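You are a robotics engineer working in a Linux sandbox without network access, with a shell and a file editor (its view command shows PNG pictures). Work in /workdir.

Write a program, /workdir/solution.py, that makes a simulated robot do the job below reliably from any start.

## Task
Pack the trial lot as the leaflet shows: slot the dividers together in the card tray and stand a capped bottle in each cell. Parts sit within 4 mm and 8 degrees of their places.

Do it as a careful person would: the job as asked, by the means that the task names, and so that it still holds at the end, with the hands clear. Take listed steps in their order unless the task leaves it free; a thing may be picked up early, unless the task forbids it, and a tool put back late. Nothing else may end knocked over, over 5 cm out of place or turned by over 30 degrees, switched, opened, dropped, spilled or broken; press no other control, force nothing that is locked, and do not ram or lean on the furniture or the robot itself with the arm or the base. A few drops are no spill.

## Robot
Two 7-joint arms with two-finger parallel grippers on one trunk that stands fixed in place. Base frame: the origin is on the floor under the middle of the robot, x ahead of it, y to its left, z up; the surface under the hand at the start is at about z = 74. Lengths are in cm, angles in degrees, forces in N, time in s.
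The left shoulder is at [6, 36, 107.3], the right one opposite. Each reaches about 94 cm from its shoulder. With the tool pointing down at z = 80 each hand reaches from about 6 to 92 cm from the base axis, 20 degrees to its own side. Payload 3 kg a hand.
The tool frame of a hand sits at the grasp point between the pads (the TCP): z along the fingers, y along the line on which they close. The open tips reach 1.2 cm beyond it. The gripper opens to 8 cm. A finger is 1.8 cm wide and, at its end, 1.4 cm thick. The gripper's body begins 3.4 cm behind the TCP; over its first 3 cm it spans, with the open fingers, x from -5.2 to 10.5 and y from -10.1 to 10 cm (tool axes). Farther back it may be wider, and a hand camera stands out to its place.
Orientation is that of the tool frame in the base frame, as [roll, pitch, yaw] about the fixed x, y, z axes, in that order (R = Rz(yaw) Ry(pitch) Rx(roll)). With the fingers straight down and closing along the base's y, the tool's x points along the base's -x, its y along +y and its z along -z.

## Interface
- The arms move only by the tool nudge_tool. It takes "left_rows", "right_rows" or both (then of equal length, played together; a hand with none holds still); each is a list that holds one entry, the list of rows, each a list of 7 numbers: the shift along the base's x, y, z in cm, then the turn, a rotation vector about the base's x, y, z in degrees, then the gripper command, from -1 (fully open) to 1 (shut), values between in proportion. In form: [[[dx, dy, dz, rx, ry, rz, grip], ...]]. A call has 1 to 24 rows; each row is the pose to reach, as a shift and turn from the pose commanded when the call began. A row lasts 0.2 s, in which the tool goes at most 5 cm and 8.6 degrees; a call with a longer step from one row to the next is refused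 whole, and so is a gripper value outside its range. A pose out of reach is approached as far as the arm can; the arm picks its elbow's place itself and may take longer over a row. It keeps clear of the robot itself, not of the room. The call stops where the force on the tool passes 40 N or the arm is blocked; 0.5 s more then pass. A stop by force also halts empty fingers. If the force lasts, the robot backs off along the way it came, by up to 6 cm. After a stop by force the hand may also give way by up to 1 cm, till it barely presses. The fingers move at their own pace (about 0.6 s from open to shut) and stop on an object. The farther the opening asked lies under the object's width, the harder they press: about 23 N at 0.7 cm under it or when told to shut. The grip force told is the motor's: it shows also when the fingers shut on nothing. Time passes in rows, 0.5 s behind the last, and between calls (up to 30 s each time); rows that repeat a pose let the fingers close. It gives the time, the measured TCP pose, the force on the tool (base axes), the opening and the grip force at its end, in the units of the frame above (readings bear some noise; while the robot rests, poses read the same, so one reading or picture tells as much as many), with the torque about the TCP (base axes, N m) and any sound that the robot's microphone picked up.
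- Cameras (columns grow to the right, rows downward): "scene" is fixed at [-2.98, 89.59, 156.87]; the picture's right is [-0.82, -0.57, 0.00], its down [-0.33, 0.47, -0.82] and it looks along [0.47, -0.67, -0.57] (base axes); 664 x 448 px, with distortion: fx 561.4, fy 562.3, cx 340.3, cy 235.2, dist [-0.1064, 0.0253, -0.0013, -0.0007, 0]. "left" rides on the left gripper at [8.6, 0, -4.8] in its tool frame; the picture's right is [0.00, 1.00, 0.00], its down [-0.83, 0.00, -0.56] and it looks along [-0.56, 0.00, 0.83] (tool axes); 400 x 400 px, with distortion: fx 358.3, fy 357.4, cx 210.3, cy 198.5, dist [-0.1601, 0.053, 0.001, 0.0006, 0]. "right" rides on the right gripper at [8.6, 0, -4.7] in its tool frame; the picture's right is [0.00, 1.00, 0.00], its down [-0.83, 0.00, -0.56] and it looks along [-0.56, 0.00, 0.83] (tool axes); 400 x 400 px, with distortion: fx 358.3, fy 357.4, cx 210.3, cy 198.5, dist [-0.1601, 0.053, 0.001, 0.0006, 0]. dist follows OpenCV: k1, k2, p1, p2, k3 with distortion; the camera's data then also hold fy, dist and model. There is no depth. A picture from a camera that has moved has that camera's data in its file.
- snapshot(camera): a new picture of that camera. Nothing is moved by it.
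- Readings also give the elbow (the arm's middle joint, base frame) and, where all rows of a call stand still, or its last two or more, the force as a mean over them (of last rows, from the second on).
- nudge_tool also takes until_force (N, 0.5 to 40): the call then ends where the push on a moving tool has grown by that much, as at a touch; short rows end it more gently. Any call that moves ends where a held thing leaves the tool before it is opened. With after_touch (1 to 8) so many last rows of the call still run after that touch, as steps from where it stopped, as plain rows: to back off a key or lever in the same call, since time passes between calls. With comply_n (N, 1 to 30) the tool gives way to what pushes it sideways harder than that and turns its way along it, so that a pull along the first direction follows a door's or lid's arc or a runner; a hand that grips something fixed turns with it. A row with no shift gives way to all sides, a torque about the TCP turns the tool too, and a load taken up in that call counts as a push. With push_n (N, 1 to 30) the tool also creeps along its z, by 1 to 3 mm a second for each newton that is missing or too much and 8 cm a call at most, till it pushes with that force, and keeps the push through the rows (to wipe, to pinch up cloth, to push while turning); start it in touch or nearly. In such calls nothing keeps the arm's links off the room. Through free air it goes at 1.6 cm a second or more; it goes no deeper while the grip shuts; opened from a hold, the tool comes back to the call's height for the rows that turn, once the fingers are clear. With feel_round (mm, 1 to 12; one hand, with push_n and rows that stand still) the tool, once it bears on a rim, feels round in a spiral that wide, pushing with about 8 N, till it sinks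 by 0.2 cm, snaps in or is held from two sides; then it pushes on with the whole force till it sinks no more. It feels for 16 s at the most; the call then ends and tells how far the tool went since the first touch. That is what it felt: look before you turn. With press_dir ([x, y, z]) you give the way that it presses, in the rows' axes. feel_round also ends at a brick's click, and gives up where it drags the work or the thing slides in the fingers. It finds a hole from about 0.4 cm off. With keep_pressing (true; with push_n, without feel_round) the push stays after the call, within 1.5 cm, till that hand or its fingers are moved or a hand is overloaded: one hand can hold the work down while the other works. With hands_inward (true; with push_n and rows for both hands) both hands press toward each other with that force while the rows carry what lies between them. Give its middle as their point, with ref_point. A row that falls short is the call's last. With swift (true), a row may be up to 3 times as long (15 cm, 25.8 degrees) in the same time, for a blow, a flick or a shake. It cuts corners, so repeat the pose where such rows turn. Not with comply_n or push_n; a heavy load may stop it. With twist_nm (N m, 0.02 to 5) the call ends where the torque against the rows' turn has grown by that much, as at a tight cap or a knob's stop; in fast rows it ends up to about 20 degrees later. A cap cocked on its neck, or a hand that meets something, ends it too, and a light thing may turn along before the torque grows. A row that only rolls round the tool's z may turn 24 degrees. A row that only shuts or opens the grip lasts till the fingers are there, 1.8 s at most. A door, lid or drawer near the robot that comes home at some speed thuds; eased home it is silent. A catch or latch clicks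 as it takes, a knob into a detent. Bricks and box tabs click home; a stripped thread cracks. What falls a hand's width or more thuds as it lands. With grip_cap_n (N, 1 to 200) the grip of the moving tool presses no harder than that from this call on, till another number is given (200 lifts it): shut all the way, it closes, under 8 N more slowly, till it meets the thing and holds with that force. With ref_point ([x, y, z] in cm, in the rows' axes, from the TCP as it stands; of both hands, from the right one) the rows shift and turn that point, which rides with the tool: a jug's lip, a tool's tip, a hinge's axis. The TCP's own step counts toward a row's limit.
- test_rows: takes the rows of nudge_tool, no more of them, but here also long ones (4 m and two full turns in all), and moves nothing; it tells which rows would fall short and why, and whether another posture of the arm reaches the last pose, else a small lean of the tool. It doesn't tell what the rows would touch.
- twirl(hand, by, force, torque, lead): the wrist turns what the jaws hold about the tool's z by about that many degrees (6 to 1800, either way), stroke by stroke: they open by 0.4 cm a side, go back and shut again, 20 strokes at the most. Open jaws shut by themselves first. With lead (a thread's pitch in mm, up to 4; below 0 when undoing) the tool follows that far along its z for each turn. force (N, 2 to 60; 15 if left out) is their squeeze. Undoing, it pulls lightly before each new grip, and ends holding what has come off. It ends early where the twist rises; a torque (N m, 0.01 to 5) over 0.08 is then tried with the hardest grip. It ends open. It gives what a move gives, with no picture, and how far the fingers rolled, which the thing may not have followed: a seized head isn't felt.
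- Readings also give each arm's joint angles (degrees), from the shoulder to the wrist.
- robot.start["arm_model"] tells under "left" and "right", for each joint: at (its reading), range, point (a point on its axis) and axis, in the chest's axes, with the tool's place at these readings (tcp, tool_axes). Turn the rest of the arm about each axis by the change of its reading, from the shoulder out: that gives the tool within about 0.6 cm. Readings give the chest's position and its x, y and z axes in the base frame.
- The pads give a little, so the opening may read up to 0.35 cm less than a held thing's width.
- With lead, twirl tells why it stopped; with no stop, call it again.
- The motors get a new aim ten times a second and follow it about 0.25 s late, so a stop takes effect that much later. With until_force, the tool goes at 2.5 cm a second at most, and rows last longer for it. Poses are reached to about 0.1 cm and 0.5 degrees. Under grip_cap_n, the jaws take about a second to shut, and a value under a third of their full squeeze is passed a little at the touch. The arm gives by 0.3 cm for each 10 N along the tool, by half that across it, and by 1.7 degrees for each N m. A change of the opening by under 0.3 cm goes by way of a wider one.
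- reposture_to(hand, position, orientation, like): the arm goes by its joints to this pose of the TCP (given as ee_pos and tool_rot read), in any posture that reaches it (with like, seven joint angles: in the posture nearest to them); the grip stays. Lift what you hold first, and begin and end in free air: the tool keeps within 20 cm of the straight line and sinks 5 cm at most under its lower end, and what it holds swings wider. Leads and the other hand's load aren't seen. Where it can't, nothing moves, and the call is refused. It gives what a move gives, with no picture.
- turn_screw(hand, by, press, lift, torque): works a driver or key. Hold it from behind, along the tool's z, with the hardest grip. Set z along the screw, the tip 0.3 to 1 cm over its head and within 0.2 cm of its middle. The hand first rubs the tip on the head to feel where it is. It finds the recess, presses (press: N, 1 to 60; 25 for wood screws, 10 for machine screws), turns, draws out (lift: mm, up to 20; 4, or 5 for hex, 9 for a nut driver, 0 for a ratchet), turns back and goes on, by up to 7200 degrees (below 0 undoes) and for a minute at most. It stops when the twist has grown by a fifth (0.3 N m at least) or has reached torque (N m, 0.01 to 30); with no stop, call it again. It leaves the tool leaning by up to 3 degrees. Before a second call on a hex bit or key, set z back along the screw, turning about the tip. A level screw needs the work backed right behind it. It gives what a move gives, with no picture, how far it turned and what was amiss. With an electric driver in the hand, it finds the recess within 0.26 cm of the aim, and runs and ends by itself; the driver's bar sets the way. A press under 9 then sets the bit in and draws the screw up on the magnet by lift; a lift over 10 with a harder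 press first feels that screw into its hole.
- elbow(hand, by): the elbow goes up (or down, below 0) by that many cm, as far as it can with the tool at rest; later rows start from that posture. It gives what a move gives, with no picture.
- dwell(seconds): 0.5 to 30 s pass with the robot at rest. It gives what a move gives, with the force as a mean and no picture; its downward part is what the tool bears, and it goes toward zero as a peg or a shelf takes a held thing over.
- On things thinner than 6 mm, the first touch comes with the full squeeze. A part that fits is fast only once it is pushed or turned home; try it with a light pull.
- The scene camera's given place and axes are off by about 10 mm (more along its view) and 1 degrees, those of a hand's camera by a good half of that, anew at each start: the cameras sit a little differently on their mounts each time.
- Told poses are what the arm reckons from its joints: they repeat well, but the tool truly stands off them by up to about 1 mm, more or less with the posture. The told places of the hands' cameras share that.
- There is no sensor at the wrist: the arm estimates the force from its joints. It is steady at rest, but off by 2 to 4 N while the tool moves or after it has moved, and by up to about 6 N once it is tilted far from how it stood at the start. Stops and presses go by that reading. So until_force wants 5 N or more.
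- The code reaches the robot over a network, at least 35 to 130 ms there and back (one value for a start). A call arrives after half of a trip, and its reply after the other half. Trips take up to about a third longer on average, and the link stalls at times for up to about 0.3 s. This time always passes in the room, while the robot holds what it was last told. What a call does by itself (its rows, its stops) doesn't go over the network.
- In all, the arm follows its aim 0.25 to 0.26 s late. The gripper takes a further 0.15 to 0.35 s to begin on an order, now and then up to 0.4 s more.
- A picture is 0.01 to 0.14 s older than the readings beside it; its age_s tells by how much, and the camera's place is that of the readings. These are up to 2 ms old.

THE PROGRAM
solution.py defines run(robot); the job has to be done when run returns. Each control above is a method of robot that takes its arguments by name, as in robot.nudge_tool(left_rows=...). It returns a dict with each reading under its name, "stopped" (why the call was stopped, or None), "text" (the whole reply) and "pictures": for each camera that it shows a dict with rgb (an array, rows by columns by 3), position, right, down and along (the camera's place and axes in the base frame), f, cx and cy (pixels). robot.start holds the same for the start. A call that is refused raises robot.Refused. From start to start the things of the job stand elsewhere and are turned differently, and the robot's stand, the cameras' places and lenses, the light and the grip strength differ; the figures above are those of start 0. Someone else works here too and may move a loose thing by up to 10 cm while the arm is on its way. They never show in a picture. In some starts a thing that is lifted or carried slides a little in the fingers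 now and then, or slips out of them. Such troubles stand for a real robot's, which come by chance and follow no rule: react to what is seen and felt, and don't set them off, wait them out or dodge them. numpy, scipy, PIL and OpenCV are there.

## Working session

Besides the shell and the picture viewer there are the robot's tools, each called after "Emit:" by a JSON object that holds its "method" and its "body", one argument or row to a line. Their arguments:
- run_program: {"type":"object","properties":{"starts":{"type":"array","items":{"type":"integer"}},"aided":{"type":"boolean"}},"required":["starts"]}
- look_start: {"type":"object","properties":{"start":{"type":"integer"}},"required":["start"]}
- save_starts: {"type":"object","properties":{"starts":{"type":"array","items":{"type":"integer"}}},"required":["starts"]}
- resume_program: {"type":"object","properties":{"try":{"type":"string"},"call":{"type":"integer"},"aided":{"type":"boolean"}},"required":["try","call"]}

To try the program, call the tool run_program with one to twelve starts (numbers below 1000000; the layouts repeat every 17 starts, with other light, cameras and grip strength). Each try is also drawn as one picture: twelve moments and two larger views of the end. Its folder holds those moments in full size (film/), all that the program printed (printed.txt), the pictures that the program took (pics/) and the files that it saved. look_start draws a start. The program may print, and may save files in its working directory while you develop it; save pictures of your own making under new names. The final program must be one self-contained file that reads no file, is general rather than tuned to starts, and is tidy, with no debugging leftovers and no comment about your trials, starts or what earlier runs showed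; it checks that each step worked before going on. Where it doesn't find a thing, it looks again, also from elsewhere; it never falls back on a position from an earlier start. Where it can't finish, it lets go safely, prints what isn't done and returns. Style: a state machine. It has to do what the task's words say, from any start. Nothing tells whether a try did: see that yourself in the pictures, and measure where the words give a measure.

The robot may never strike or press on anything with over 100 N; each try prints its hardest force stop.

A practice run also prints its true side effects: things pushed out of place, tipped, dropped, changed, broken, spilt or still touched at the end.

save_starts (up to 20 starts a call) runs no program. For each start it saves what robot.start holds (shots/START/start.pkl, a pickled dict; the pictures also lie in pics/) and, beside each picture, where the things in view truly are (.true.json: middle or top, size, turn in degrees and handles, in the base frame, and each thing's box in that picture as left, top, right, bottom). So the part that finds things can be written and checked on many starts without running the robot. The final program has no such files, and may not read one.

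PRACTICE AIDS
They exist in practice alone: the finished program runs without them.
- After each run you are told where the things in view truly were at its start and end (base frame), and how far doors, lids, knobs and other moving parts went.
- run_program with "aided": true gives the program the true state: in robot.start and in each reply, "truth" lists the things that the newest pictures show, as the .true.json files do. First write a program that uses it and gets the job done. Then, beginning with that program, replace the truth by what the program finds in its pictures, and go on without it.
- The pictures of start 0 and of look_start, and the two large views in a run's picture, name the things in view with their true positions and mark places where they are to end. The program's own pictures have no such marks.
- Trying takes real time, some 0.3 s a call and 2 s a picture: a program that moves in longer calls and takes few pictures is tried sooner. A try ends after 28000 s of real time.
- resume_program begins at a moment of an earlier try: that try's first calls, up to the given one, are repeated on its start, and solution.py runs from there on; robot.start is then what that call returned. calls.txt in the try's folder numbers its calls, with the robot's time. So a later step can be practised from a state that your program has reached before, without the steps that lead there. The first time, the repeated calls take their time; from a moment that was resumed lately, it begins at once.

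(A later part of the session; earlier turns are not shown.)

```bash
cd /workdir && sed -n 420,790p job.py
```

```text
    def covers(self, but=None):
        """Solids that enclose the tray, the stand and the known bottles."""
        solids = [self.tray(TRAY_SOLID * 1.03)] + ([self.stand(STAND_SOLID)] if self.stand else [])
        bottles = [part for part in self.parts + self.packed() if part.kind is BOTTLE and part is not but]
        return solids + [part.pose(solid * 1.15) for part in bottles for solid in (BODY, CAP)]

    def watch_standing(self, views, but=None):
        """Brings the standing bottles up to date with the views, and forgets any bottle that is plainly gone."""
        taken = [part.pose for part in self.packed() + [but] if part and part.kind is BOTTLE]
        fresh = [Part(BOTTLE, pose) for pose in standing_bottles(views, taken) if not self.over_tray(pose.place)]
        for part in self.loose(BOTTLE):
            replaced = any(apart(part.pose.place, other.pose.place) < 4 for other in fresh)
            if part is not but and (replaced or bottle_colours(views, part.pose, self.covers(but=part))[1] < 0.3):
                self.parts.remove(part)
        self.parts += fresh
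        self.footholds += [part.pose.place for part in fresh]

    def watch_bottles(self, views):
        """Brings all the bottles on the table up to date with the views."""
        self.watch_standing(views)
        poses = fallen_bottles(views, self.covers())
        self.parts += [Part(BOTTLE, pose) for pose in poses if not self.over_tray(pose.place, 1.5)]
        note('  watch', [(p.pose.place.round(1).tolist(), round(p.pose.lean), round(bearing(p.pose.axes[:, 2])), true_error('bottle', p.pose)) for p in self.loose(BOTTLE) if not p.upright], 'loose', len(self.loose(BOTTLE)), 'packed', sum(p.kind is BOTTLE for p in self.packed()))  #DEV

    def watch_tray_top(self, views):
        """Looks for dropped bottles that stand, lean or lie on the dividers or on the packed bottles."""
        poses = [pose for floor in (RIM, RIM + 2.85) for pose in standing_bottles(views, [], floor)]
        solids = [part.pose(TOP * (1.1, 1.1, 1.0)) for part in self.parts + self.packed() if part.kind is BOTTLE]
        poses += fallen_bottles(views, solids + [pose(BODY * 1.15) for pose in poses], self.tray)
        self.parts += [Part(BOTTLE, pose) for pose in poses if self.over_tray(pose.place, 1.0) and pose.place[2] > RIM + 1]
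        note('  tray top', [(p.place.round(1).tolist(), round(p.lean), true_error('bottle', p)) for p in poses])  #DEV

    def sitting(self, seat, views):
        """The pose of the part that the views show in or just above a seat, or None."""
        if seat.kind is BOTTLE:
            outline, sigma = bottle_outline(with_body=False), (0.2, 0.2, 0.4, 0, 0, 0)
        else:
            outline, sigma = card_outline(DIVIDER_EDGES[seat.kind.name]), (0.1, 0.2, 0.4, 0, 1, 1)
        fits = [fit(views, outline, self.tray * seat.pose * Pose(rise * UP), sigma) for rise in (0, 0.8, 1.6)]
        best = max(fits, key=lambda result: result.share)
        d = (self.tray * seat.pose).inverse() * best.pose; note('  sitting', [round(float(f.share), 2) for f in fits], round(best.count), d.place.round(2), round(d.lean, 1), round(d.yaw, 1), true_seat(seat))  #DEV
        right_colour = seat.kind is not BOTTLE or bottle_colours(views, best.pose)[0] > 0.7
        return best.pose if best.good(0.5, 20) and right_colour else None

    def well_seated(self, seat, pose):
        if pose is None:
            return False
        error = (self.tray * seat.pose).inverse() * pose
        if seat.kind is BOTTLE:
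            return np.hypot(*error.place[:2]) < 0.6 and error.place[2] < 0.8
        return np.hypot(*error.place[:2]) < 0.4 and error.place[2] < 0.3 and error.lean < 2


# ---------------------------------------------------------------- planning

class Planner:
    def __init__(self, bench):
        self.bench = bench
        self.failed = []        # aims at which a grip came to nothing

    def holds(self, hand, frames, grips, obstacles, spread=None):
        """For each grip that can be taken on a part in one of these frames, a list of (cost, frame, aim)."""
        found = {}
        obstacles = obstacles[np.linalg.norm(obstacles - frames[0].place, axis=1) < 30]
        for frame, grip in itertools.product(frames, grips):
            aim = hand.aim_for(frame * grip.tool)
            spare = hand.spare_reach(aim)
            if spare > 0 and hand.spare_reach(raised(aim, CARRY)) > 0:
                gap = clearance(aim, grip.width + spread if spread else grip.opening, obstacles)
                if gap > 0.15:
                    cost = abs(aim[3] - hand.facing(aim) + 20 * hand.side) / 8 + max(0.0, abs(aim[4]) - 45) + abs(aim[5])
                    cost += 8 * max(0.0, 2 - spare) + 40 * max(0.0, 1 - gap)
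                    cost += sum(200 for bad in self.failed if apart(aim, bad) < 2 and np.abs(aim - bad).max() < 12)
                    found.setdefault(grip, []).append((cost, frame, aim))
        return found

    def pick_holds(self, hand, part, grips):
        return self.holds(hand, part.frames(self.bench.tray.yaw), grips, self.bench.obstacles(but=part))

    def seat_holds(self, hand, seat, tray, others=()):
        """The holds at a seat with the tray at that pose, once all the seats before it are filled."""
        seats = self.bench.seats
        filled = [other for other in seats if other.filled or seats.index(other) < seats.index(seat)]
        skins = [(tray * other.pose)(other.kind.skin) for other in filled] + [part.skin for part in others]
        obstacles = np.vstack([self.bench.leaflet, tray(TRAY_SKIN), *skins])
        return self.holds(hand, [tray * seat.pose * posed(yaw=spin) for spin in seat.spins], seat.kind.grips, obstacles, 1.2)

    @staticmethod
    def pairings(hand, part, picks, places, seat=None):
        """(cost, transfer) for each way of joining a hold on the part to a hold with the same grip at a goal."""
        return [(grip.cost + a + b + apart(hand.shoulder, pick) / 2 + apart(pick, place) / 4 + abs(pick[3] - place[3]) / 12,
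                 Transfer(hand, part, grip, origin, goal, seat))
                for grip in places for (a, origin, pick), (b, goal, place) in itertools.product(picks.get(grip, []), places[grip])]

    def ways_to_seat(self, seat):
        """Ways to fill a seat. Cheapest are those that leave a part in reach of each later seat."""
        bench = self.bench
        parts = [part for part in bench.loose(seat.kind) if part.upright]
        seats = [other for other in bench.seats if other.kind is seat.kind and not other.filled]
        costs, ways = np.full((len(seats), len(parts)), 1000.0), []
        for hand in bench.hands:
            picks = [self.pick_holds(hand, part, seat.kind.grips) for part in parts]
            for i, other in enumerate(seats):
                standing_by = [part for part in bench.loose(BOTTLE) if other is seat and not bench.over_tray(part.pose.place)]
                places = self.seat_holds(hand, other, bench.tray, standing_by)
                for j, part in enumerate(parts):
                    pairs = self.pairings(hand, part, picks[j], places, other)
                    costs[i, j] = min([costs[i, j]] + [cost for cost, _ in pairs])
                    ways += [(j, *pair) for pair in pairs if other is seat]
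        later = [np.delete(np.delete(costs, seats.index(seat), 0), j, 1) for j in range(len(parts))]
        later = [rest[linear_sum_assignment(rest)].sum() for rest in later]
        return [(cost + later[j], transfer) for j, cost, transfer in ways]

    def crowds(self, place, seat):
        """Whether a bottle at that place may keep the hand from a divider or from its seat."""
        dividers = [part.pose for part in self.bench.loose(seat.kind)] + [self.bench.tray * seat.pose]
        return seat.kind is not BOTTLE and any(apart(place, pose.place) < 15 for pose in dividers)

    def free_spots(self, part):
        """Places on the table with room round them, the roomiest near the middle of the robot's reach first."""
        bench = self.bench
        spots = level_grid(bench.tray.place, 60, 5.0, TABLE).reshape(-1, 3)
        spots = spots[bench.off_table(spots) < 0]
        room = KDTree(bench.obstacles(but=part)[:, :2]).query(spots[:, :2])[0]
        merit = np.minimum(room, 14) - np.hypot(spots[:, 0] - 56, spots[:, 1]) / 6 - np.maximum(bench.off_table(spots) + 6, 0)
        return [spots[k] for k in np.argsort(-merit) if room[k] > 5.5 and not bench.over_tray(spots[k])]

    def ways_to_stand(self, part, seat):
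        """Ways to stand a bottle on a free spot from which it can be brought to the seat."""
        bench, ways = self.bench, []
        grips = BOTTLE.grips * (part.pose.lean < 60) + RIGHTING_GRIPS * (not part.upright)
        picks = {hand: self.pick_holds(hand, part, grips) for hand in bench.hands}
        served = {hand: list(self.seat_holds(hand, seat, bench.tray)) for hand in bench.hands}
        obstacles = bench.obstacles(but=part)
        spots = [spot for spot in self.free_spots(part) if not self.crowds(spot, seat)]
        spots = [spot for spot in spots if apart(spot, part.pose.place) > 5 or not part.upright]
        for rank, spot in enumerate(spots[:20] if any(picks.values()) else []):
            frames = Part(BOTTLE, Pose(spot + 4.4 * UP)).frames()
            if seat.kind is not BOTTLE or any(self.holds(hand, frames, served[hand], obstacles) for hand in bench.hands):
                for hand in bench.hands:
                    pairs = self.pairings(hand, part, picks[hand], self.holds(hand, frames, picks[hand], obstacles))
                    ways += [(cost + 3 * rank, transfer) for cost, transfer in pairs]
        return ways

    def ways_to_lay(self, part):
        """Ways to lay a fallen bottle down where, and pointing so that, it can be stood up."""
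        bench, ways = self.bench, []
        picks = {hand: self.pick_holds(hand, part, LIFTING_GRIPS) for hand in bench.hands}
        obstacles = bench.obstacles(but=part)
        for rank, spot in enumerate(self.free_spots(part)[:6] if any(picks.values()) else []):
            for yaw in range(0, 360, 45):
                frames = Part(BOTTLE, posed(spot + 2.35 * UP, yaw, 90)).frames()[::15]
                onward = [hold[0] for hand in bench.hands
                          for holds in self.holds(hand, frames, RIGHTING_GRIPS[:1], obstacles).values() for hold in holds]
                for hand in bench.hands if onward else []:
                    pairs = self.pairings(hand, part, picks[hand], self.holds(hand, frames, picks[hand], obstacles))
                    ways += [(cost + min(onward) + 3 * rank, transfer) for cost, transfer in pairs]
        return ways

    def way_there(self, hand, aim, opening):
        """A clear path that the arm can follow from where it is to a hold; None if there is none."""
        path = self.bench.route(hand, hand.aim, backed(aim, 10), opening)
        self.bench.make_room_for(hand)
        return path + [aim] if path and hand.can_follow(path + [aim]) else None

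    def first_workable(self, ways):
        """The cheapest of the transfers whose whole path is clear and that the arm can follow."""
        refused = []
        for _, transfer in sorted(ways, key=lambda way: way[0]):
            hand, pick, place = transfer.hand, transfer.pick, transfer.place
            mark = np.r_[100 * hand.side, pick, place]
            if any(np.abs(mark[:len(other)] - other).max() < 8 for other in refused):
                continue
            there = self.way_there(hand, pick, transfer.grip.opening)
            onward = there and self.bench.route(hand, pick, raised(place, CARRY), transfer.grip.width, transfer.load)
            if onward and hand.can_follow([*there, *onward, place, *retreat(place)]):
                return transfer
            note('  refused', hand.name, pick.round(0), place.round(0), bool(there), bool(onward))  #DEV
            refused.append(mark if there else mark[:7])
            if len(refused) > 80:
                break
        return None

    def shove_lengths(self, part, way):
        """How far a lying bottle may be slid that way along its axis, as (cost, length); cheap if it can then be gripped."""
        bench, lengths = self.bench, []
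        obstacles = bench.obstacles(but=part)
        ahead = (obstacles - part.pose.place) @ posed(yaw=bearing(way)).axes
        in_line = ahead[(ahead[:, 0] > 0) & (np.hypot(ahead[:, 1], ahead[:, 2]) < 1.8), 0]
        for length in (4, 7, 10, 14, 18, 23):
            goal = Part(BOTTLE, Pose(part.pose.place + length * way, part.pose.axes))
            if length + 5.5 > in_line.min(initial=99) or bench.off_table(goal.pose.place) > max(2, bench.off_table(part.pose.place)):
                break
            ways_on = sum(len(self.holds(hand, goal.frames(), LIFTING_GRIPS, obstacles)) for hand in bench.hands)
            lengths.append((length + 100 / (0.25 + ways_on), length))
        return lengths

    def shove(self, part):
        """A stroke of the shut fingers along a lying bottle's axis that frees it, as (hand, first aim, last aim)."""
        bench, strokes = self.bench, []
        obstacles, everything = bench.obstacles(but=part), bench.obstacles()
        for way in (heading(bearing(part.pose.axes[:, 2]) + turn) for turn in (0, 180)):
            lengths = self.shove_lengths(part, way)
            for hand, yaw, tilt in itertools.product(bench.hands, range(0, 360, 30), (0, 20, -20, 32, -32, 45, 60)):
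                tool = posed(part.pose.place + 0.3 * UP, bearing(way) + yaw, tilt + 180)
                starts = (hand.aim_for(Pose(tool.place - gap * way, tool.axes)) for gap in (6.5, 7.5, 8.5))
                start = next((aim for aim in starts if clearance(aim, 0.0, everything) > 0.4), None)
                for cost, length in lengths if start is not None else []:
                    aims = between(start, shifted(start, (length + 0.7) * way), 2.5, 90) + [raised(start, CARRY), start]
                    gap = min(min(hand.spare_reach(aim), clearance(aim, 0.0, obstacles)) for aim in aims)
                    if gap < 0.2:
                        break
                    strokes.append((cost + abs(tilt) / 6 + (yaw % 90) / 6 + 10 * max(0.0, 1.5 - gap), hand, start, aims[-3]))
        for _, hand, start, end in sorted(strokes, key=lambda stroke: stroke[0])[:30]:
            there = bench.route(hand, hand.aim, shifted(start, 6 * UP), 0.0)
            bench.make_room_for(hand)
            if there and hand.can_follow([*there, start, end, raised(end, CARRY)]):
                return hand, start, end
        return None

    def drag(self, in_reach, body, cards, others):
        """The least slide of a thing towards the robot that brings it into reach, as (hand, aim, shift), or None.

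        The thing's surface is the points body, it may be pinched by one of the cards, and the others stay put."""
        bench, room = self.bench, KDTree(others[:, :2])
        slides = itertools.product((2.0, 3.0, 3.8, 4.5, 5.5, 7.0), (0, 20, -20, 40, -40))
        for distance, turn in [] if in_reach(np.zeros(3)) else slides:
            shift, pinches = -distance * heading(turn), []
            if room.query((body + shift)[:, :2])[0].min() < 0.8 or not in_reach(shift + 0.4 * heading(turn)):
                continue
            obstacles = np.vstack([others - share * shift for share in (0, 0.5, 1)] + [part.skin for part in bench.packed()])
            for hand, card in itertools.product(bench.hands, cards):
                holds = self.holds(hand, card.frames(), card.kind.grips, obstacles)
                pinches += [(grip.cost + cost - card.pose.place @ shift, hand, aim)
                            for grip in holds for cost, _, aim in holds[grip]]
            for _, hand, aim in sorted(pinches, key=lambda pinch: pinch[0])[:10]:
                if self.way_there(hand, aim, 2.2):
                    return hand, aim, shift
        return None

    def tray_drag(self):
        bench = self.bench
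        fetcher = bench.nearest_hand(bench.stand.place)

        def in_reach(shift):
            tray = Pose(shift) * bench.tray
            return all(any(self.seat_holds(hand, seat, tray) for hand in (bench.hands if seat.kind is BOTTLE else [fetcher]))
                       for seat in bench.seats if not seat.filled)

        walls = [Part(DIVIDERS["short"], bench.tray * wall) for wall in TRAY_WALLS]
        return self.drag(in_reach, bench.tray(TRAY_SKIN), walls, np.vstack([bench.leaflet] + [part.skin for part in bench.parts]))

    def stand_drag(self):
        bench, dividers = self.bench, self.bench.stocked()

        def in_reach(shift):
            moved = [Part(part.kind, Pose(shift) * part.pose) for part in dividers]
            return np.linalg.norm(shift) < 4.2 and all(
                any(self.holds(hand, part.frames(), part.kind.grips[:1], bench.leaflet) for hand in bench.hands) for part in moved)

        others = np.vstack([bench.leaflet, bench.tray(TRAY_SKIN)] + [part.skin for part in bench.loose(BOTTLE)])
        return dividers and self.drag(in_reach, np.vstack([part.skin for part in dividers]), dividers, others)


# ---------------------------------------------------------------- the state machine

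class Job:
    """Each state is a method that does one step, checks it, and returns the next state."""

    def __init__(self, robot):
        self.robot, self.bench = robot, Bench(robot)
        self.planner = Planner(self.bench)
        self.views, self.heaps = [], []
        self.transfer = self.stroke = None
        self.surveys = self.searches = self.drags = self.setbacks = self.moves = 0
        self.sought = 0         # how many missing bottles the whole table has been searched for
        self.trouble = None

    def run(self):
        state = self.survey
        while state:
            note_state(self, state)  #DEV
            try:
                state = state()
            except Lost:
                state = self.setback(self.find_lost, "parts keep slipping from the fingers")
            except (Blocked, self.robot.Refused):
                note_exception()  #DEV
                state = self.setback(self.back_off, "the arm keeps being blocked")

    def setback(self, state, trouble):
        self.setbacks += 1
        note('SETBACK', state.__name__, trouble)  #DEV
        return state if self.setbacks <= 30 else self.give_up(trouble)

    def give_up(self, trouble):
        self.trouble = self.trouble or trouble
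        return self.finish

    def overview(self):
        """Views of the whole table from high above; each call takes them from somewhat different places."""
        views, shift = [], (0, 5, -4)[self.surveys % 3]
        self.surveys += 1
        stations = [(45, 48, 20), (45, 27, 20), (45, 7, 20), (66, 7, -4), (66, 27, -4), (66, 48, -4)]
        for hand in self.bench.hands:
            aims = [np.array([x + shift, hand.side * (y + shift), 111, 0, tilt, 0], float) for x, y, tilt in stations]
            views += self.bench.look_from(hand, aims)
        return views

    # ---- getting to know the table

    def survey(self):
        bench = self.bench
        for hand in bench.hands:
            hand.move(raised(hand.aim, ALOFT), hand.rest)
        self.views += self.overview()
        for hand in bench.hands:
            hand.camera.balance([view for view in self.views if view.camera is hand.camera])
        bench.leaflet = find_leaflet(self.views, margin=3.0)
        self.heaps = card_heaps(self.views, 3)
        note('leaflet', len(bench.leaflet), bench.leaflet[[0, -1]].round(1).tolist() if len(bench.leaflet) else None, 'heaps', [h[:2].tolist() for h in self.heaps])  #DEV
        return self.survey if not len(bench.leaflet) and self.surveys < 2 else self.calibrate

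    def calibrate(self):
        """Finds the tray with each hand's camera, and from several views of it the error of that camera's mount."""
        bench = self.bench
        for hand in bench.hands[::-1]:
            places = sorted(self.heaps[:2], key=lambda heap: abs(heap[1])) + self.heaps[2:]
            if not any(self.calibrate_on(hand, place) for place in ([bench.tray.place] if bench.tray else places)):
                return self.survey if self.surveys < 3 else self.give_up("the tray was not found")
        bench.seats = leaflet_seats(bench.tray)
        bench.footholds += list(bench.tray(TRAY_SOLID))
        return self.find_parts

    def calibrate_on(self, hand, place):
        bench, camera, outline, sigma = self.bench, hand.camera, card_outline(TRAY_EDGES), (1, 1, 0, 0, 0, 2)
        camera.mount = np.zeros(6)
        views = bench.look_at(np.r_[place[:2], RIM], 33, 1, hand)
        guesses = [search(view, TRAY_EDGES[::2], CARD, place, 8, RIM + rise, np.arange(0, 180, 2))[0]
                   for view in views for rise in np.arange(-3.6, 3.7, 1.2)]
        score, pose = max(guesses, key=lambda guess: guess[0], default=(0, None))
        note('tray guess', hand.name, round(float(score), 2), pose and pose.place.round(1))  #DEV
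        if score < 0.55:
            return False
        tray = posed(views[0].at_height(views[0].project([pose.place]), RIM)[0], pose.yaw)
        camera.mount[:3] = (tray.place - pose.place) @ views[0].eye.axes
        tray = fit(views, outline, tray, sigma, (8, 6, 4, 3), camera).pose
        facing = hand.facing(tray.place)
        aims = [bench.viewpoint(hand, tray.place + side * heading(facing + 90), 28, facing) for side in (-9, 9)]
        around = [bench.viewpoint(hand, tray.place, 26, facing + turn * hand.side) for turn in range(100, -181, -10)]
        around = [aim for aim in around if aim is not None]
        aims += [around[k] for k in np.unique(np.linspace(0, len(around) - 1, 4).round().astype(int)) if around]
        for view in bench.look_from(hand, aims):
            views.append(view)
            tray = fit(views, outline, tray, sigma, (14, 10, 7, 5, 3), camera).pose
        earlier = [view for view in self.views if view.camera is camera]
        result = fit(views + earlier, outline, tray, sigma, (4, 3, 2, 2), camera)
        note('calibrated', hand.name, len(views), round(float(result.share), 2), camera.mount[:3].round(2), np.degrees(camera.mount[3:]).round(2), true_error('tray', result.pose))  #DEV
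        if len(views) < 4 or not result.good(0.6, 500):
            return False
        bench.tray = result.pose
        self.views += views
        return True

    def find_parts(self):
        bench = self.bench
        leaflet = find_leaflet(self.views, margin=1.0)
        bench.leaflet = leaflet if len(leaflet) else bench.leaflet
        places = [heap for heap in card_heaps(self.views, 4) if not bench.over_tray(heap)]
        if not bench.stand and not any(bench.find_dividers(place) for place in places[:2]):
            if self.surveys >= 3:
```

```bash
cd /workdir && sed -n 790,1130p job.py
```

```text
            if self.surveys >= 3:
                return self.give_up("the dividers were not found")
            self.views = self.overview()
            return self.find_parts
        bench.watch_bottles(self.views)
        note('leaflet', len(bench.leaflet), bench.leaflet[[0, -1]].round(1).tolist() if len(bench.leaflet) else None, 'bottles', len(bench.loose(BOTTLE)))  #DEV
        if bench.missing() > 0 and self.surveys < 2:
            self.views += self.overview()
            return self.find_parts
        bench.footholds += list(bench.leaflet[bench.leaflet[:, 2] < TABLE + 1])
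        self.views = []
        return self.draw_near

    def draw_near(self):
        """Where a seat or a divider is out of reach, slides the tray or the stand the least way that helps."""
        bench = self.bench
        drag = self.drags < 4 and (self.planner.tray_drag() or self.planner.stand_drag())
        if not drag:
            return self.choose
        hand, aim, shift = drag
        note('shift', shift.round(1), hand.name, aim.round(1))  #DEV
        self.drags += 1
        hand.open(2.2)
        bench.travel(hand, backed(aim, 10))
        if hand.feel_to(aim, step=0.8) < 0.5:
            hand.open(0.0)
            hand.feel_to(shifted(aim, shift), force=20)
            hand.open(2.2)
        hand.move(*retreat(hand.aim), step=2.5)
        if not bench.over_tray(aim[:3], 1.0):
            bench.find_dividers(bench.stand.place + shift)
        return self.check_tray

    # ---- moving one part

    def choose(self):
        """Plans the next move: into the first empty seat if that can be done, else one that helps towards it."""
        bench, planner = self.bench, self.planner
        seat = next((seat for seat in bench.seats if not seat.filled), None)
        on_tray = [part for part in bench.loose(BOTTLE) if bench.over_tray(part.pose.place)]
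        if seat is None:
            return self.inspect
        if bench.missing() > self.sought:
            return self.search_again
        self.sought = min(self.sought, bench.missing())
        self.moves += 1
        if self.moves > 70:
            return self.give_up("too many tries were needed")
        self.transfer = None if on_tray else planner.first_workable(planner.ways_to_seat(seat))
        bottles = on_tray or [part for part in bench.loose(BOTTLE) if seat.kind is BOTTLE or planner.crowds(part.pose.place, seat)]
        bottles.sort(key=lambda part: (not part.upright, apart(part.pose.place, bench.tray(seat.pose.place))))
        for part in bottles:
            self.transfer = self.transfer or planner.first_workable(planner.ways_to_stand(part, seat))
        fallen = [part for part in bottles if not part.upright]
        for part in fallen:
            self.transfer = self.transfer or planner.first_workable(planner.ways_to_lay(part))
        if self.transfer:
            t = self.transfer; note('PLAN', bench.seats.index(seat), t.hand.name, t.part.kind.name, 'seat' if t.seat else 'aside-stand' if t.goal.lean < 9 else 'aside-lay', t.grip.tool.place.round(1), t.pick.round(1).tolist(), t.place.round(1).tolist())  #DEV
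            return self.approach
        for part in fallen:
            self.stroke = planner.shove(part)
            if self.stroke:
                note('PLAN shove', self.stroke[0].name, self.stroke[1].round(1).tolist(), self.stroke[2].round(1).tolist())  #DEV
                bench.parts.remove(part)
                return self.shove
        return self.search_again

    def approach(self):
        """Looks at the part from above and again from close by, so that it is known to be still."""
        bench, transfer = self.bench, self.transfer
        hand, part = transfer.hand, transfer.part
        hand.open(transfer.grip.opening)
        bench.travel(hand, backed(transfer.pick, 10))
        if not self.sight(hand.look(), share=0.45, tolerance=1.5):
            return self.setback(self.find_moved, "a part is not where it was seen")
        hand.move(backed(transfer.pick, 4), step=2.0)
        if not self.sight(hand.look(), share=0.25, tolerance=0.35):
            return self.setback(self.find_moved, "a part is not where it was seen")
        if clearance(transfer.pick, transfer.grip.opening, bench.obstacles(but=part)) < 0.02:
            hand.move(backed(transfer.pick, 10))
            return self.setback(self.choose, "there is no room for the fingers")
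        return self.grasp

    def sight(self, view, share, tolerance):
        """Whether the view shows the part within that tolerance of where it was. A good view also refines its pose."""
        transfer, part = self.transfer, self.transfer.part
        in_cell = self.bench.over_tray(part.pose.place) and part.pose.place[2] < RIM + 1
        if part.kind is BOTTLE:
            self.bench.watch_standing([view], but=part)
            outline = bottle_outline(with_body=not in_cell)
            sigma = (0.5, 0.5, 0.08, 1.5, 1.5, 0) if part.upright else (0.1, 0.5, 0.5, 4, 1.5, 0)
        else:
            outline, sigma = card_outline(DIVIDER_EDGES[part.kind.name]), (0.04, 0.2, 0, 0, 0, 0.5)
        fits = [fit([view], outline, part.pose, sigma, reaches) for reaches in ((8, 5, 3, 2, 2), (18, 12, 8, 5, 3, 2, 2))]
        best = max(fits, key=lambda result: result.share)
        origin = best.pose * part.pose.inverse() * transfer.origin
        wrong_colour = part.kind is BOTTLE and not in_cell and bottle_colours([view], best.pose)[1] < 0.5
        note('  sight', [round(float(f.share), 2) for f in fits], wrong_colour, (best.pose.place - part.pose.place).round(2), round(best.pose.lean, 1), true_error(part.kind.name, best.pose))  #DEV
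        if not best.good(share, 12) or wrong_colour or apart(origin(transfer.grip.tool.place), transfer.pick) > tolerance:
            return False
        if tolerance > 1:
            part.pose, transfer.origin = best.pose, origin
        return True

    def grasp(self):
        bench, transfer = self.bench, self.transfer
        hand, part, grip = transfer.hand, transfer.part, transfer.grip
        if hand.feel_to(transfer.pick, force=8.0, step=0.5) > 0.45 or not hand.shut(grip.width):
            note('  no grip', hand.opening, (hand.aim - transfer.pick).round(2))  #DEV
            hand.open(grip.opening)
            return self.setback(self.find_moved, "a part cannot be gripped")
        note('  gripped', hand.opening, (hand.aim - transfer.pick).round(2))  #DEV
        transfer.held = Pose(hand.pose.inverse()(part.pose.place) * (1, 0, 1), transfer.held.axes)
        bench.parts.remove(part)
        return self.lift

    def lift(self):
        transfer, hand = self.transfer, self.transfer.hand
        if self.bench.over_tray(transfer.origin.place) and transfer.part.kind is BOTTLE and transfer.origin.lean < 70:
            hand.feel_to(shifted(hand.aim, 3 * transfer.origin.axes[:, 2]))
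        hand.move(raised(hand.aim, CARRY), step=1.5)
        if transfer.part.kind is BOTTLE:
            self.check_hold(hand.look(), (0.2, 0.08, 0.5, 0, 1.5, 0))
        return self.carry

    def check_hold(self, view, sigma):
        """Measures how the bottle sits in the fingers: it may lean, or have slid."""
        transfer, tool = self.transfer, self.transfer.hand.pose
        held = tool * transfer.held
        fits = [fit([view], bottle_outline(), Pose(held.place - slide * UP, held.axes), sigma, (12, 8, 5, 3, 2, 2))
                for slide in (0, 0.7)]
        best = max(fits, key=lambda result: result.share)
        d = held.inverse() * best.pose; note('  hold', [round(float(f.share), 2) for f in fits], d.place.round(2), round(d.lean, 1), true_error('bottle', best.pose))  #DEV
        if best.good(0.6, 30):
            transfer.held = tool.inverse() * best.pose

    def check_pads(self, view):
        """Measures how far to the side the fingers hold the divider, as this same camera sees the tray."""
        transfer, tool = self.transfer, self.transfer.hand.pose
        result = fit([view], pad_outline, tool, (0, 0.15, 0, 0, 0, 0), (6, 4, 3))
        note('  pads', round(float(result.share), 2), tool.inverse()(result.pose.place).round(2))  #DEV
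        if result.good(0.6, 8):
            transfer.held.place[1] = tool.inverse()(result.pose.place)[1]

    def carry(self):
        """Brings the part over its goal, and there measures the tray again."""
        bench, transfer = self.bench, self.transfer
        hand, kind = transfer.hand, transfer.part.kind
        bench.travel(hand, raised(transfer.place, CARRY), transfer.load, step=3.0)
        if transfer.seat:
            view, in_tray = hand.look(), bench.tray.inverse() * transfer.goal
            if kind is BOTTLE:
                self.check_hold(view, (0.02, 0, 0.5, 0, 0.2, 0))
            else:
                self.check_pads(view)
            if not bench.fit_tray([view], Part(kind, hand.pose * transfer.held)):
                return self.setback(self.put_back, "the tray is not where it was seen")
            transfer.goal = bench.tray * in_tray
        return self.lower

    def lower(self):
        """Lowers the part by touch. Where it stands on an edge, it is lifted and tried again a little aside.

        A divider that misses its seat may have turned in the fingers, so it is first squared up in its stand."""
        transfer, hand, seat = self.transfer, self.transfer.hand, self.transfer.seat
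        divider, entry = transfer.part.kind is not BOTTLE, seat or transfer
        place = shifted(transfer.place, self.bench.tray.axes[:, :2] @ ENTRY_SHIFTS[entry.misses % len(ENTRY_SHIFTS)])
        hand.move(shifted(place, 8.0 * UP), step=2.0)
        note('  entry', (hand.aim - place).round(2), true_error(transfer.part.kind.name, hand.pose * transfer.held))  #DEV
        short = hand.feel_to(shifted(place, -0.15 * UP))
        if (seat or divider) and 0.5 < short < 3.5:
            short = hand.feel_to(shifted(place, -0.15 * UP), force=14.0, step=0.3)
        note('  lowered', round(short, 2), (hand.aim - place).round(2))  #DEV
        if short < 2.0:
            return self.release
        hand.move(raised(hand.aim, CARRY), step=1.5)
        entry.misses += 1
        if seat and divider or entry.misses % len(ENTRY_SHIFTS) == 0:
            return self.setback(self.put_back, "a part does not go into its place")
        return self.carry

    def release(self):
        bench, transfer = self.bench, self.transfer
        hand, part, grip = transfer.hand, transfer.part, transfer.grip
        part.pose = Pose(np.r_[(hand.pose * transfer.held).place[:2], transfer.goal.place[2]], transfer.goal.axes)
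        bench.parts.append(part)
        hand.open(grip.width + 1.2 if transfer.seat else grip.opening)
        hand.move(*retreat(hand.aim), step=2.5)
        if transfer.seat:
            return self.check_seat
        if part in bench.stocked():
            bench.find_dividers(bench.stand.place)
        return self.check_tray if transfer.goal is transfer.origin else self.choose

    def check_seat(self):
        """Sees that the part sits in its seat. One that doesn't counts as loose, and is picked up again."""
        bench, transfer = self.bench, self.transfer
        hand, part, seat = transfer.hand, transfer.part, transfer.seat
        views = [hand.look()]
        if part.kind is not BOTTLE:
            sides = [shifted(hand.aim, side * heading(hand.aim[3] + 90)) for side in (-7, 7)]
            views += itertools.islice(bench.look_from(hand, sorted(sides, key=lambda aim: apart(aim, hand.shoulder))), 1)
        if not bench.fit_tray(views):
            bench.find_tray()
        pose = bench.sitting(seat, views)
        if not bench.well_seated(seat, pose):
            pose = bench.sitting(seat, bench.look_at(bench.tray(seat.pose.place), 24, 2, hand))
        if bench.well_seated(seat, pose):
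            seat.filled, self.searches = True, 0
            bench.parts.remove(part)
            return self.choose
        if pose:
            part.pose = pose
            return self.setback(self.choose, "a part does not sit right")
        bench.parts.remove(part)
        return self.setback(self.find_lost, "a part is not in its seat")

    # ---- setbacks

    def shove(self):
        """Slides a lying bottle out of a tight place with the shut fingers, and looks where it has got to."""
        bench, (hand, start, end) = self.bench, self.stroke
        hand.open(0.0)
        bench.travel(hand, shifted(start, 6 * UP))
        if hand.feel_to(start, step=0.5) < 0.6:
            hand.feel_to(end, force=8.0, step=0.5)
            hand.move(shifted(hand.aim, 0.5 * heading(bearing(start - end))))
        self.look_round(hand, hand.aim[:3] + 6 * heading(bearing(end - start)))
        return self.choose

    def put_back(self):
        """Sets the held part down where it was picked up."""
        transfer = self.transfer
        if transfer.goal is transfer.origin:
            return self.give_up("a part could be neither seated nor put back")
        self.planner.failed.append(transfer.place)
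        transfer.seat, transfer.misses, transfer.goal = None, 0, transfer.origin
        return self.carry

    def back_off(self):
        """After a blocked move: goes up, and takes up the work again from what is known."""
        for hand in self.bench.hands:
            if hand.aim[2] < CARRY - 1:
                hand.move(raised(hand.aim, CARRY), step=1.5)
        if any(hand.holding for hand in self.bench.hands):
            return self.put_back
        if self.transfer:
            self.planner.failed.append(self.transfer.pick)
        if not self.bench.seats:
            return self.survey
        return self.find_parts if self.views else self.check_tray

    def look_round(self, hand, place):
        """Lets the bottles round a place come to rest, and looks where they are."""
        bench = self.bench
        hand.move(raised(hand.aim, CARRY), step=2.5)
        hand.open(8.0)
        self.robot.dwell(seconds=2.0)
        bench.watch_bottles(bench.look_at(np.r_[place[:2], TABLE + 4], 38, 3, hand))

    def find_moved(self):
        """Looks from higher up for a part that was not where it had been seen."""
        bench, hand, part = self.bench, self.transfer.hand, self.transfer.part
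        self.planner.failed.append(self.transfer.pick)
        hand.move(backed(self.transfer.pick, 10), step=2.0)
        if part.kind is BOTTLE:
            bench.parts.remove(part)
            self.look_round(hand, part.pose.place)
        elif not bench.over_tray(part.pose.place):
            bench.find_dividers(bench.stand.place)
        return self.check_tray if bench.over_tray(part.pose.place) else self.choose

    def find_lost(self):
        """Looks for a dropped part round the place where it fell."""
        place = self.transfer.hand.aim[:3]
        self.look_round(self.transfer.hand, place)
        return self.check_tray if self.bench.over_tray(place, 14) else self.choose

    def check_tray(self):
        """Looks at the whole tray: where it stands, which seats are filled, and whether a bottle lies on it."""
        bench = self.bench
        views = bench.find_tray()
        if not views:
            return self.give_up("the tray was lost from sight")
        for seat in bench.seats:
            seat.filled = seat.filled or bench.well_seated(seat, bench.sitting(seat, views))
        bench.parts = [part for part in bench.parts if part.kind is not BOTTLE or not bench.over_tray(part.pose.place)]
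        bench.watch_bottles(views)
        if bench.missing() > 0:
            bench.watch_tray_top(views + bench.look_at(bench.tray.place, 42, 3))
        return self.draw_near

    def search_again(self):
        """A bottle is missing, or no part can be brought to the next seat: looks over the whole table once more."""
        self.searches, self.sought = self.searches + 1, self.bench.missing()
        if self.searches > 4:
            return self.give_up("no part for the next seat was found within reach")
        self.bench.parts = [part for part in self.bench.parts if part.upright]
        self.bench.watch_bottles(self.overview())
        return self.check_tray

    # ---- the end

    def inspect(self):
        """Sees that every cell still holds its bottle, looking closer where the view of the whole leaves a doubt."""
        bench = self.bench
        views = bench.find_tray()
        for seat in bench.seats:
            if seat.kind is BOTTLE and not bench.well_seated(seat, bench.sitting(seat, views)):
                seat.filled = bench.well_seated(seat, bench.sitting(seat, bench.look_at(bench.tray(seat.pose.place), 24, 2)))
        if all(seat.filled for seat in bench.seats):
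            return self.finish
        return self.setback(self.check_tray, "a bottle does not sit right")

    def finish(self):
        """Sets down whatever is still held, clears the hands away, and tells what is not done."""
        for hand in self.bench.hands:
            for step in (self.let_go, self.bench.park):
                with contextlib.suppress(Lost, Blocked, self.robot.Refused):
                    step(hand)
        missing = [seat.kind.name for seat in self.bench.seats if not seat.filled]
        if missing or self.trouble:
            print(f"Not done, as {self.trouble}. Still to be packed: {', '.join(missing) or 'everything'}.")
        else:
            print("The five dividers and twelve bottles are in the tray.")

    def let_go(self, hand):
        if hand.holding:
            hand.feel_to(shifted(hand.aim, (TABLE + 2 - hand.aim[2]) * UP))
            hand.open(self.transfer.grip.opening)


def run(robot):
    Job(robot).run()
```

```bash
cd /workdir && cat tmp/slide_eval.py; cat tmp/perch_eval.py; cat build.py; cat tmp/inj_drop.py tmp/inj_mix.py; ls runs | tail -30; df -h /workdir | tail -1
```

```text
import sys,glob,re; sys.path.insert(0,'/workdir')
import rp, dv, numpy as np
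m=rp.module('/workdir/solution.py'); LOG=[]; m.note=lambda *a: LOG.append(a); rng=np.random.default_rng(0); E=[]
for d in sorted(glob.glob('/workdir/runs/01[345]_start*')):
    run=d.split('/')[-1]; start,calls=rp.load_tape(run); S=rp.states(run); job=rp.thaw(m,S[-1][3])
    snaps=[i for i,c in enumerate(calls) if c[0]=='snapshot']; pic=0; done=set()
    class T: pass
    t=T(); t.calls=calls
    for l in open(d+'/log.txt'):
        w=l.split()
        if len(w)>2 and w[1]=='pic': pic=int(w[2])
        if len(w)>5 and w[1]=='stand' and pic not in done and float(w[2])>0.55:
            done.add(pic); idx=snaps[pic-2:pic]; views=[dv.view_at(m,job,t,i+1) for i in idx]
            truth=[c[2]['truth'] for c in calls[:idx[-1]+1] if isinstance(c[2],dict) and c[2].get('truth')][-1]
            for q in truth:
                if 'divider' in q['name'] and q['centre'][2]>77.6 and not job.bench.over_tray(q['centre']):
                    name=q['name'].split()[0]; true=m.posed(np.array(q['centre'])+(0,0,2.9),q['yaw'])
                    p=m.fit(views,m.card_outline(m.DIVIDER_EDGES[name]),true,(0,0.3,0,0,0,1)).pose*m.Pose((rng.uniform(-1.5,1.5),rng.uniform(-.05,.05),0))
                    m.slid_divider(views,name,p); a=LOG[-1]; e=true.inverse()(p((a[2],0,0)))[0]; E.append(e)
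                    if abs(e)>0.3 or a[3]>12: print(run,w[0],name,round(e,2),a[3],a[4])
E=np.abs(E); print(len(E),np.percentile(E,[50,90,99,100]))
import sys,time; sys.path.insert(0,'/workdir')
import rp, dv, pickle, numpy as np
m=rp.module('/workdir/solution.py'); LOG=[]; m.note=lambda *a: LOG.append(' '.join(map(str,a)))
D=pickle.load(open('/workdir/tmp/perch.pkl','rb')); sel=eval(sys.argv[1]); tot=hit=fp=0; errs=[]
for k,(run,clock,blob,pics,truth) in enumerate(D):
    job=rp.thaw(m,blob); b=job.bench; H={h.name:h for h in b.hands}
    views=[m.View(p,H[n].camera,m.Pose(pl,ax),op) for n,p,pl,ax,op in pics][sel]
    LOG.clear(); t0=time.time(); n=len(b.parts); b.watch_tray_top(views); F=[p.pose for p in b.parts[n:]]
    T=[q for q in truth if q['centre'][2]>81]; res=[]
    for q in T:
        d=[np.linalg.norm(p.place-q['centre']) for p in F]; tot+=1
        if d and min(d)<1.2: p=F.pop(int(np.argmin(d))); hit+=1; errs.append((min(d),p.lean-q['tilt']))
        else: res.append(('MISS',q['centre'],q['tilt']))
    for p in F: fp+=1; res.append(('FP',p.place.round(1).tolist(),round(p.lean)))
    if res: print(k,run,clock,len(T),f'{time.time()-t0:.1f}s',res); [print('       ',l) for l in LOG[:6]]
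e=np.array(errs); print(hit,tot,fp,np.percentile(e[:,0],[50,90,100]),np.percentile(abs(e[:,1]),[50,90,100]))
import sys,re
mode=sys.argv[1]; v=open('vis.py').read(); j=open('job.py').read().split('\n',1)[1]
if mode=='final':
    s='\n'.join(l for l in (v+j).split('\n') if not l.rstrip().endswith('#DEV'))
else:
    head=open('devhead.py').read()
    s=v+'\n'+head+j.replace("    Job(robot).run()","    job = _S['job'] = Job(Recorder(robot))\n    try: job.run()\n    except Exception: note_exception(); raise\n    finally: note('END real', round(time.time()-_S['t0']), 'cpu', round(time.process_time()), 'setbacks', job.setbacks, 'trouble', job.trouble)")
    for extra in sys.argv[2:]: s+='\n'+(open(extra).read() if extra.endswith('.py') else extra)+'\n'
open('solution.py','w').write(s); compile(s,'solution.py','exec'); print(len(s.split('\n')),'lines')
# test only: lets bottles go over the tray
_carry = Job.carry
_I = dict(rng=None, drops=0)
def _drop(self):
    t, bench, r = self.transfer, self.bench, _I['rng']; hand = t.hand
    for _ in range(200):
        target = bench.tray((r.uniform(-10.5, 10.5), r.uniform(-7.5, 7.5), 0))
        aim = np.r_[target[:2], CARRY, t.place[3:]]
        way = heading(bearing(aim - hand.aim)) * (r.random() < 0.7)
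        if hand.spare_reach(shifted(aim, 4 * way)) > 0.3 and bench.route(hand, hand.aim, shifted(aim, -9 * way), 4.0, t.load): break
    bench.travel(hand, shifted(aim, -9 * way), t.load, step=3.0)
    rows = hand.rows([shifted(aim, k * way) for k in (-6, -3, 0, 3, 4, 4, 4)])
    for row in rows[hand.name + '_rows'][0][1:]: row[6] = 0.0 if False else 1 - 5.0 / 4
    hand.command, hand.least_opening = 1 - 5.0 / 4, None
    hand.reading = hand.robot.nudge_tool(**rows); note_reading(hand)
    note('INJECT drop', bench.tray.inverse()(target).round(1), way.round(1))
    _I['drops'] += 1
    raise Lost
def carry(self):
    t = self.transfer
    if _I['rng'] is None:
        _I['rng'] = np.random.default_rng(int(np.asarray(self.robot.start['pictures']['scene']['rgb'], int).sum()) % 100000)
        _I['at'] = _I['plan'](_I['rng'])
    packed = sum(s.filled for s in self.bench.seats[5:])
    if t.part.kind is BOTTLE and t.seat and _I['at'] and packed >= _I['at'][0] and not self.bench.over_tray(t.origin.place):
        _I['at'].pop(0); _drop(self)
    return _carry(self)
Job.carry = carry
_I['plan'] = lambda r: sorted(int(k) for k in r.integers(0, 12, 2))
_lower, _choose = Job.lower, Job.choose
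def _rng(self):
    if 'r2' not in _I:
        r = _I['r2'] = np.random.default_rng(int(np.asarray(self.robot.start['pictures']['left']['rgb'], int).sum()) % 100000)
        _I['miss'], _I['stand'], _I['tray'] = r.integers(0, 5), r.integers(0, 8), r.integers(0, 22)
    return _I['r2']
def lower(self):
    t, r = self.transfer, _rng(self)
    if t.seat and self.bench.seats.index(t.seat) == _I['miss']:
        _I['miss'] = -1; off = [(0.8, 0, 0), (-0.8, 0, 0), (0, 0.7, 0), (0, -0.7, 0)][r.integers(4)]
        t.goal = t.goal * Pose(off); note('INJECT offset', off)
    return _lower(self)
def choose(self):
    r, b = _rng(self), self.bench; n = sum(s.filled for s in b.seats)
    if n == _I['stand'] and n < 5:
        _I['stand'] = -1; new = Pose(r.uniform(3, 9) * heading(r.uniform(90, 270))) * b.stand * posed(yaw=r.uniform(-20, 20)); change = new * b.stand.inverse()
        note('INJECT stand', (new.place - b.stand.place).round(1), round(wrapped(new.yaw - b.stand.yaw)))
        for p in b.stocked(): p.pose = change * p.pose
        b.stand = new
    if n == _I['tray']:
        _I['tray'] = -1; new = Pose(r.uniform(3, 9) * heading(r.uniform(90, 270))) * b.tray * posed(yaw=r.uniform(-15, 15))
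        note('INJECT tray', (new.place - b.tray.place).round(1), round(wrapped(new.yaw - b.tray.yaw))); b.tray = new
    return _choose(self)
Job.lower, Job.choose = lower, choose
013_start10
013_start14
013_start15
013_start2
013_start3
013_start6
013_start8
013_start9
014_start10
014_start11
014_start12
014_start13
014_start15
014_start16
014_start4
014_start5
014_start6
014_start7
014_start8
014_start9
015_start0
015_start1
015_start12
015_start14
015_start16
015_start5
015_start6
015_start7
015_start8
015_start9
/dev/vda        252G  8.6G   73G  11% /
```

```bash
cd /workdir && cat devhead.py; cat summ.py; cat dv.py; cat tmp/pics.py
```

```text
import pickle, time, traceback, os
import io
np.set_printoptions(suppress=True)
_LOG = open('log.txt', 'w'); _S = dict(truth=None, clock=0, n=0, calls=0, t0=time.time(), state='')
def note(*a):
    if a[0] == 'STATE': _S['state'] = a[1]
    _LOG.write(f"{_S['clock']:6.1f} " + ' '.join(map(str, a)) + '\n'); _LOG.flush()
class _P(pickle.Pickler):
    def persistent_id(s, o):
        if isinstance(o, type) and o.__module__ == __name__: return 'class ' + o.__name__
        if isinstance(o, Recorder): return 'robot'
        if isinstance(o, View): return 'view'
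        if isinstance(o, Kind): return 'kind ' + o.name
        if isinstance(o, np.ndarray) and o.nbytes > 200000: return 'view'
_ST = open('states.pkl', 'wb')
def note_state(job, state):
    note('STATE', state.__name__)
    b = io.BytesIO(); _P(b).dump(job); pickle.dump((_S['calls'], _S['clock'], state.__name__, b.getvalue()), _ST); _ST.flush()
def note_exception(): note(traceback.format_exc()[-700:])
def note_reading(hand):
    r = hand.reading
    extra = [l[:140] for l in r['text'].split('\n') if l and not l.startswith(('left_', 'right_', 'chest', 'clock', 'left joints', 'right joints', 'truth'))]
    if extra: note('    TEXT', hand.name, hand.aim.round(1), r[hand.name + '_wrist_force'], hand.opening, extra)
def note_view(): note('    pic', _S['n'])
def _near(name, place):
    c = [t for t in _S['truth'] or [] if name in t['name']]
    return min(c, key=lambda t: np.linalg.norm(np.array(t['centre']) - place)) if c else None
def true_error(name, pose):
    place = pose(np.array([0, 0, {'tray': -3.15, 'bottle': 0}.get(name, -2.9)]))
    t = _near(name, place)
    if t is None: return ''
    return f"<err {(place - t['centre']).round(2)} " + (f"tilt {t['tilt']}>" if name == 'bottle' else f"{(pose.yaw - t['yaw'] + 90) % 180 - 90:.1f}>")
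def true_seat(seat):
    t = _near('tray', np.zeros(3))
    if t is None: return ''
    out = []
    for yaw in (t['yaw'], t['yaw'] + 180):
        g = posed(np.array(t['centre']) + [0, 0, 3.15], yaw) * seat.pose
        c = g([0, 0, 0 if seat.kind.name == 'bottle' else -2.9]); b = _near(seat.kind.name, c)
        if b: out.append((abs(wrapped(yaw - _S['job'].bench.tray.yaw)), f"<true {(b['centre'] - c).round(2)} tilt {b['tilt']}>"))
    return min(out)[1] if out else ''
class Recorder:
    def __init__(s, robot):
        s.r = robot; s.Refused = robot.Refused; s.start = robot.start; s.last = robot.start; s.tape = open('tape.pkl', 'wb')
        _S['truth'] = robot.start.get('truth'); pickle.dump(dict(robot.start), s.tape)
    def __getattr__(s, name):
        def call(**kw):
            try: r = getattr(s.r, name)(**kw)
            except s.Refused as e:
                pickle.dump((name, kw, 'Refused: ' + str(e)), s.tape); _S['calls'] += 1; note('    REFUSED', name, str(e)[:200]); raise
            pickle.dump((name, kw, dict(r)), s.tape); s.tape.flush(); _S['calls'] += 1
            if r.get('truth'): _S['truth'] = r['truth']
            if 'clock' in r: _S['clock'] = r['clock']
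            if name == 'snapshot': _S['n'] += 1
            if name == 'test_rows' and 'every row' not in r['text']: note('    test_rows', r['text'][:260].replace('\n', ' '))
            return r
        return call
import sys,glob,re
for d in sorted(glob.glob(f'runs/{sys.argv[1]}_start*'), key=lambda d:int(d.split('start')[1])):
    L=open(d+'/log.txt').read().split('\n'); print('==',d, [l for l in L if 'END' in l][-1:] , 'first plan', [l[:6] for l in L if 'PLAN' in l][:1])
    for l in L:
        if re.search(r'INJECT|tray top|SETBACK|Trace|Error|REFUSED|aside|shift|no grip|left the tool|out of reach|heard|search_again|watch \[\(', l) or re.search(r'lowered [1-9]',l) or ('TEXT' in l and 'as much as' not in l): print('  ',l[:200])
    n=sum('test_rows' in l for l in L); r=sum('  refused' in l for l in L)
    if n or r: print('   test_rows fails',n,'refused',r)
import cv2, numpy as np
def draw(m, view, outline=None, pose=None, scale=2, reach=2, extra=()):
    im = cv2.resize(view.rgb[..., ::-1], None, fx=scale, fy=scale, interpolation=cv2.INTER_CUBIC)
    for o, p in ([(outline, pose)] if outline else []) + list(extra):
        pts, nor, ch = o(view, p)
        if not len(pts): continue
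        sh, w, _ = m.match_edges(view, pts, nor, ch, reach)
        for q, s, ww in zip(view.project(pts), sh, w):
            c = (0, 255, 0) if ww > 0.5 and abs(s) < 1.4 else (0, 255, 255) if ww > 0.1 and abs(s) < 1.4 else (0, 0, 255)
            cv2.circle(im, tuple(int(round((v + 0.5) * scale - 0.5)) for v in q), 1, c, -1)
    return im
def view_at(m, job, t, k=None):
    """the last snapshot at or before call k"""
    k = t.k if k is None else k
    i = max(i for i in range(k) if t.calls[i][0] == 'snapshot'); name = t.calls[i][1]['camera']
    r = [c[2] for c in t.calls[:i] if isinstance(c[2], dict) and name + '_ee_pos' in c[2]][-1]
    hand = [h for h in job.bench.hands if h.name == name][0]
    tool = m.Pose(r[name + '_ee_pos'], m.Rotation.from_euler('xyz', r[name + '_tool_rot'], degrees=True).as_matrix())
    v = m.View(t.calls[i][2]['pictures'][name], hand.camera, tool, r[name + '_opening']); v.tool = tool
    return v
def views_of(m, job, calls, upto):
    class T: pass
    t = T(); t.calls = calls
    return [view_at(m, job, t, i + 1) for i in range(min(upto, len(calls))) if calls[i][0] == 'snapshot']
def sheet(ims, cols, path, size=None):
    if size: ims = [cv2.resize(i, (size, size), interpolation=cv2.INTER_AREA) for i in ims]
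    ims = list(ims) + [np.zeros_like(ims[0])] * (-len(ims) % cols)
    cv2.imwrite(path, np.vstack([np.hstack(ims[k:k + cols]) for k in range(0, len(ims), cols)]))
"""python3 tmp/pics.py OUT RUN:CLOCK[:n] ...  -> sheet of the n last snapshots up to that clock"""
import sys; sys.path.insert(0,'/workdir')
import rp, dv, cv2, numpy as np
ims=[]; cache={}
for a in sys.argv[2:]:
    run,clock,*n=a.split(':'); n=int(n[0]) if n else 1
    if run not in cache:
        cache.clear(); start,calls=rp.load_tape(run); t=0; S=[]
        for c in calls:
            if isinstance(c[2],dict): t=c[2].get('clock',t)
            if c[0]=='snapshot': S.append((t,c[2]['pictures'][c[1]['camera']]['rgb']))
        cache[run]=S; del calls
    for t,rgb in [s for s in cache[run] if s[0]<=float(clock)+0.06][-n:]:
        im=np.ascontiguousarray(rgb[...,::-1]); cv2.putText(im,f'{run[4:]} {t:.0f}',(5,18),0,0.55,(0,255,255),2); ims.append(im)
dv.sheet(ims,min(4,len(ims)),sys.argv[1])
```

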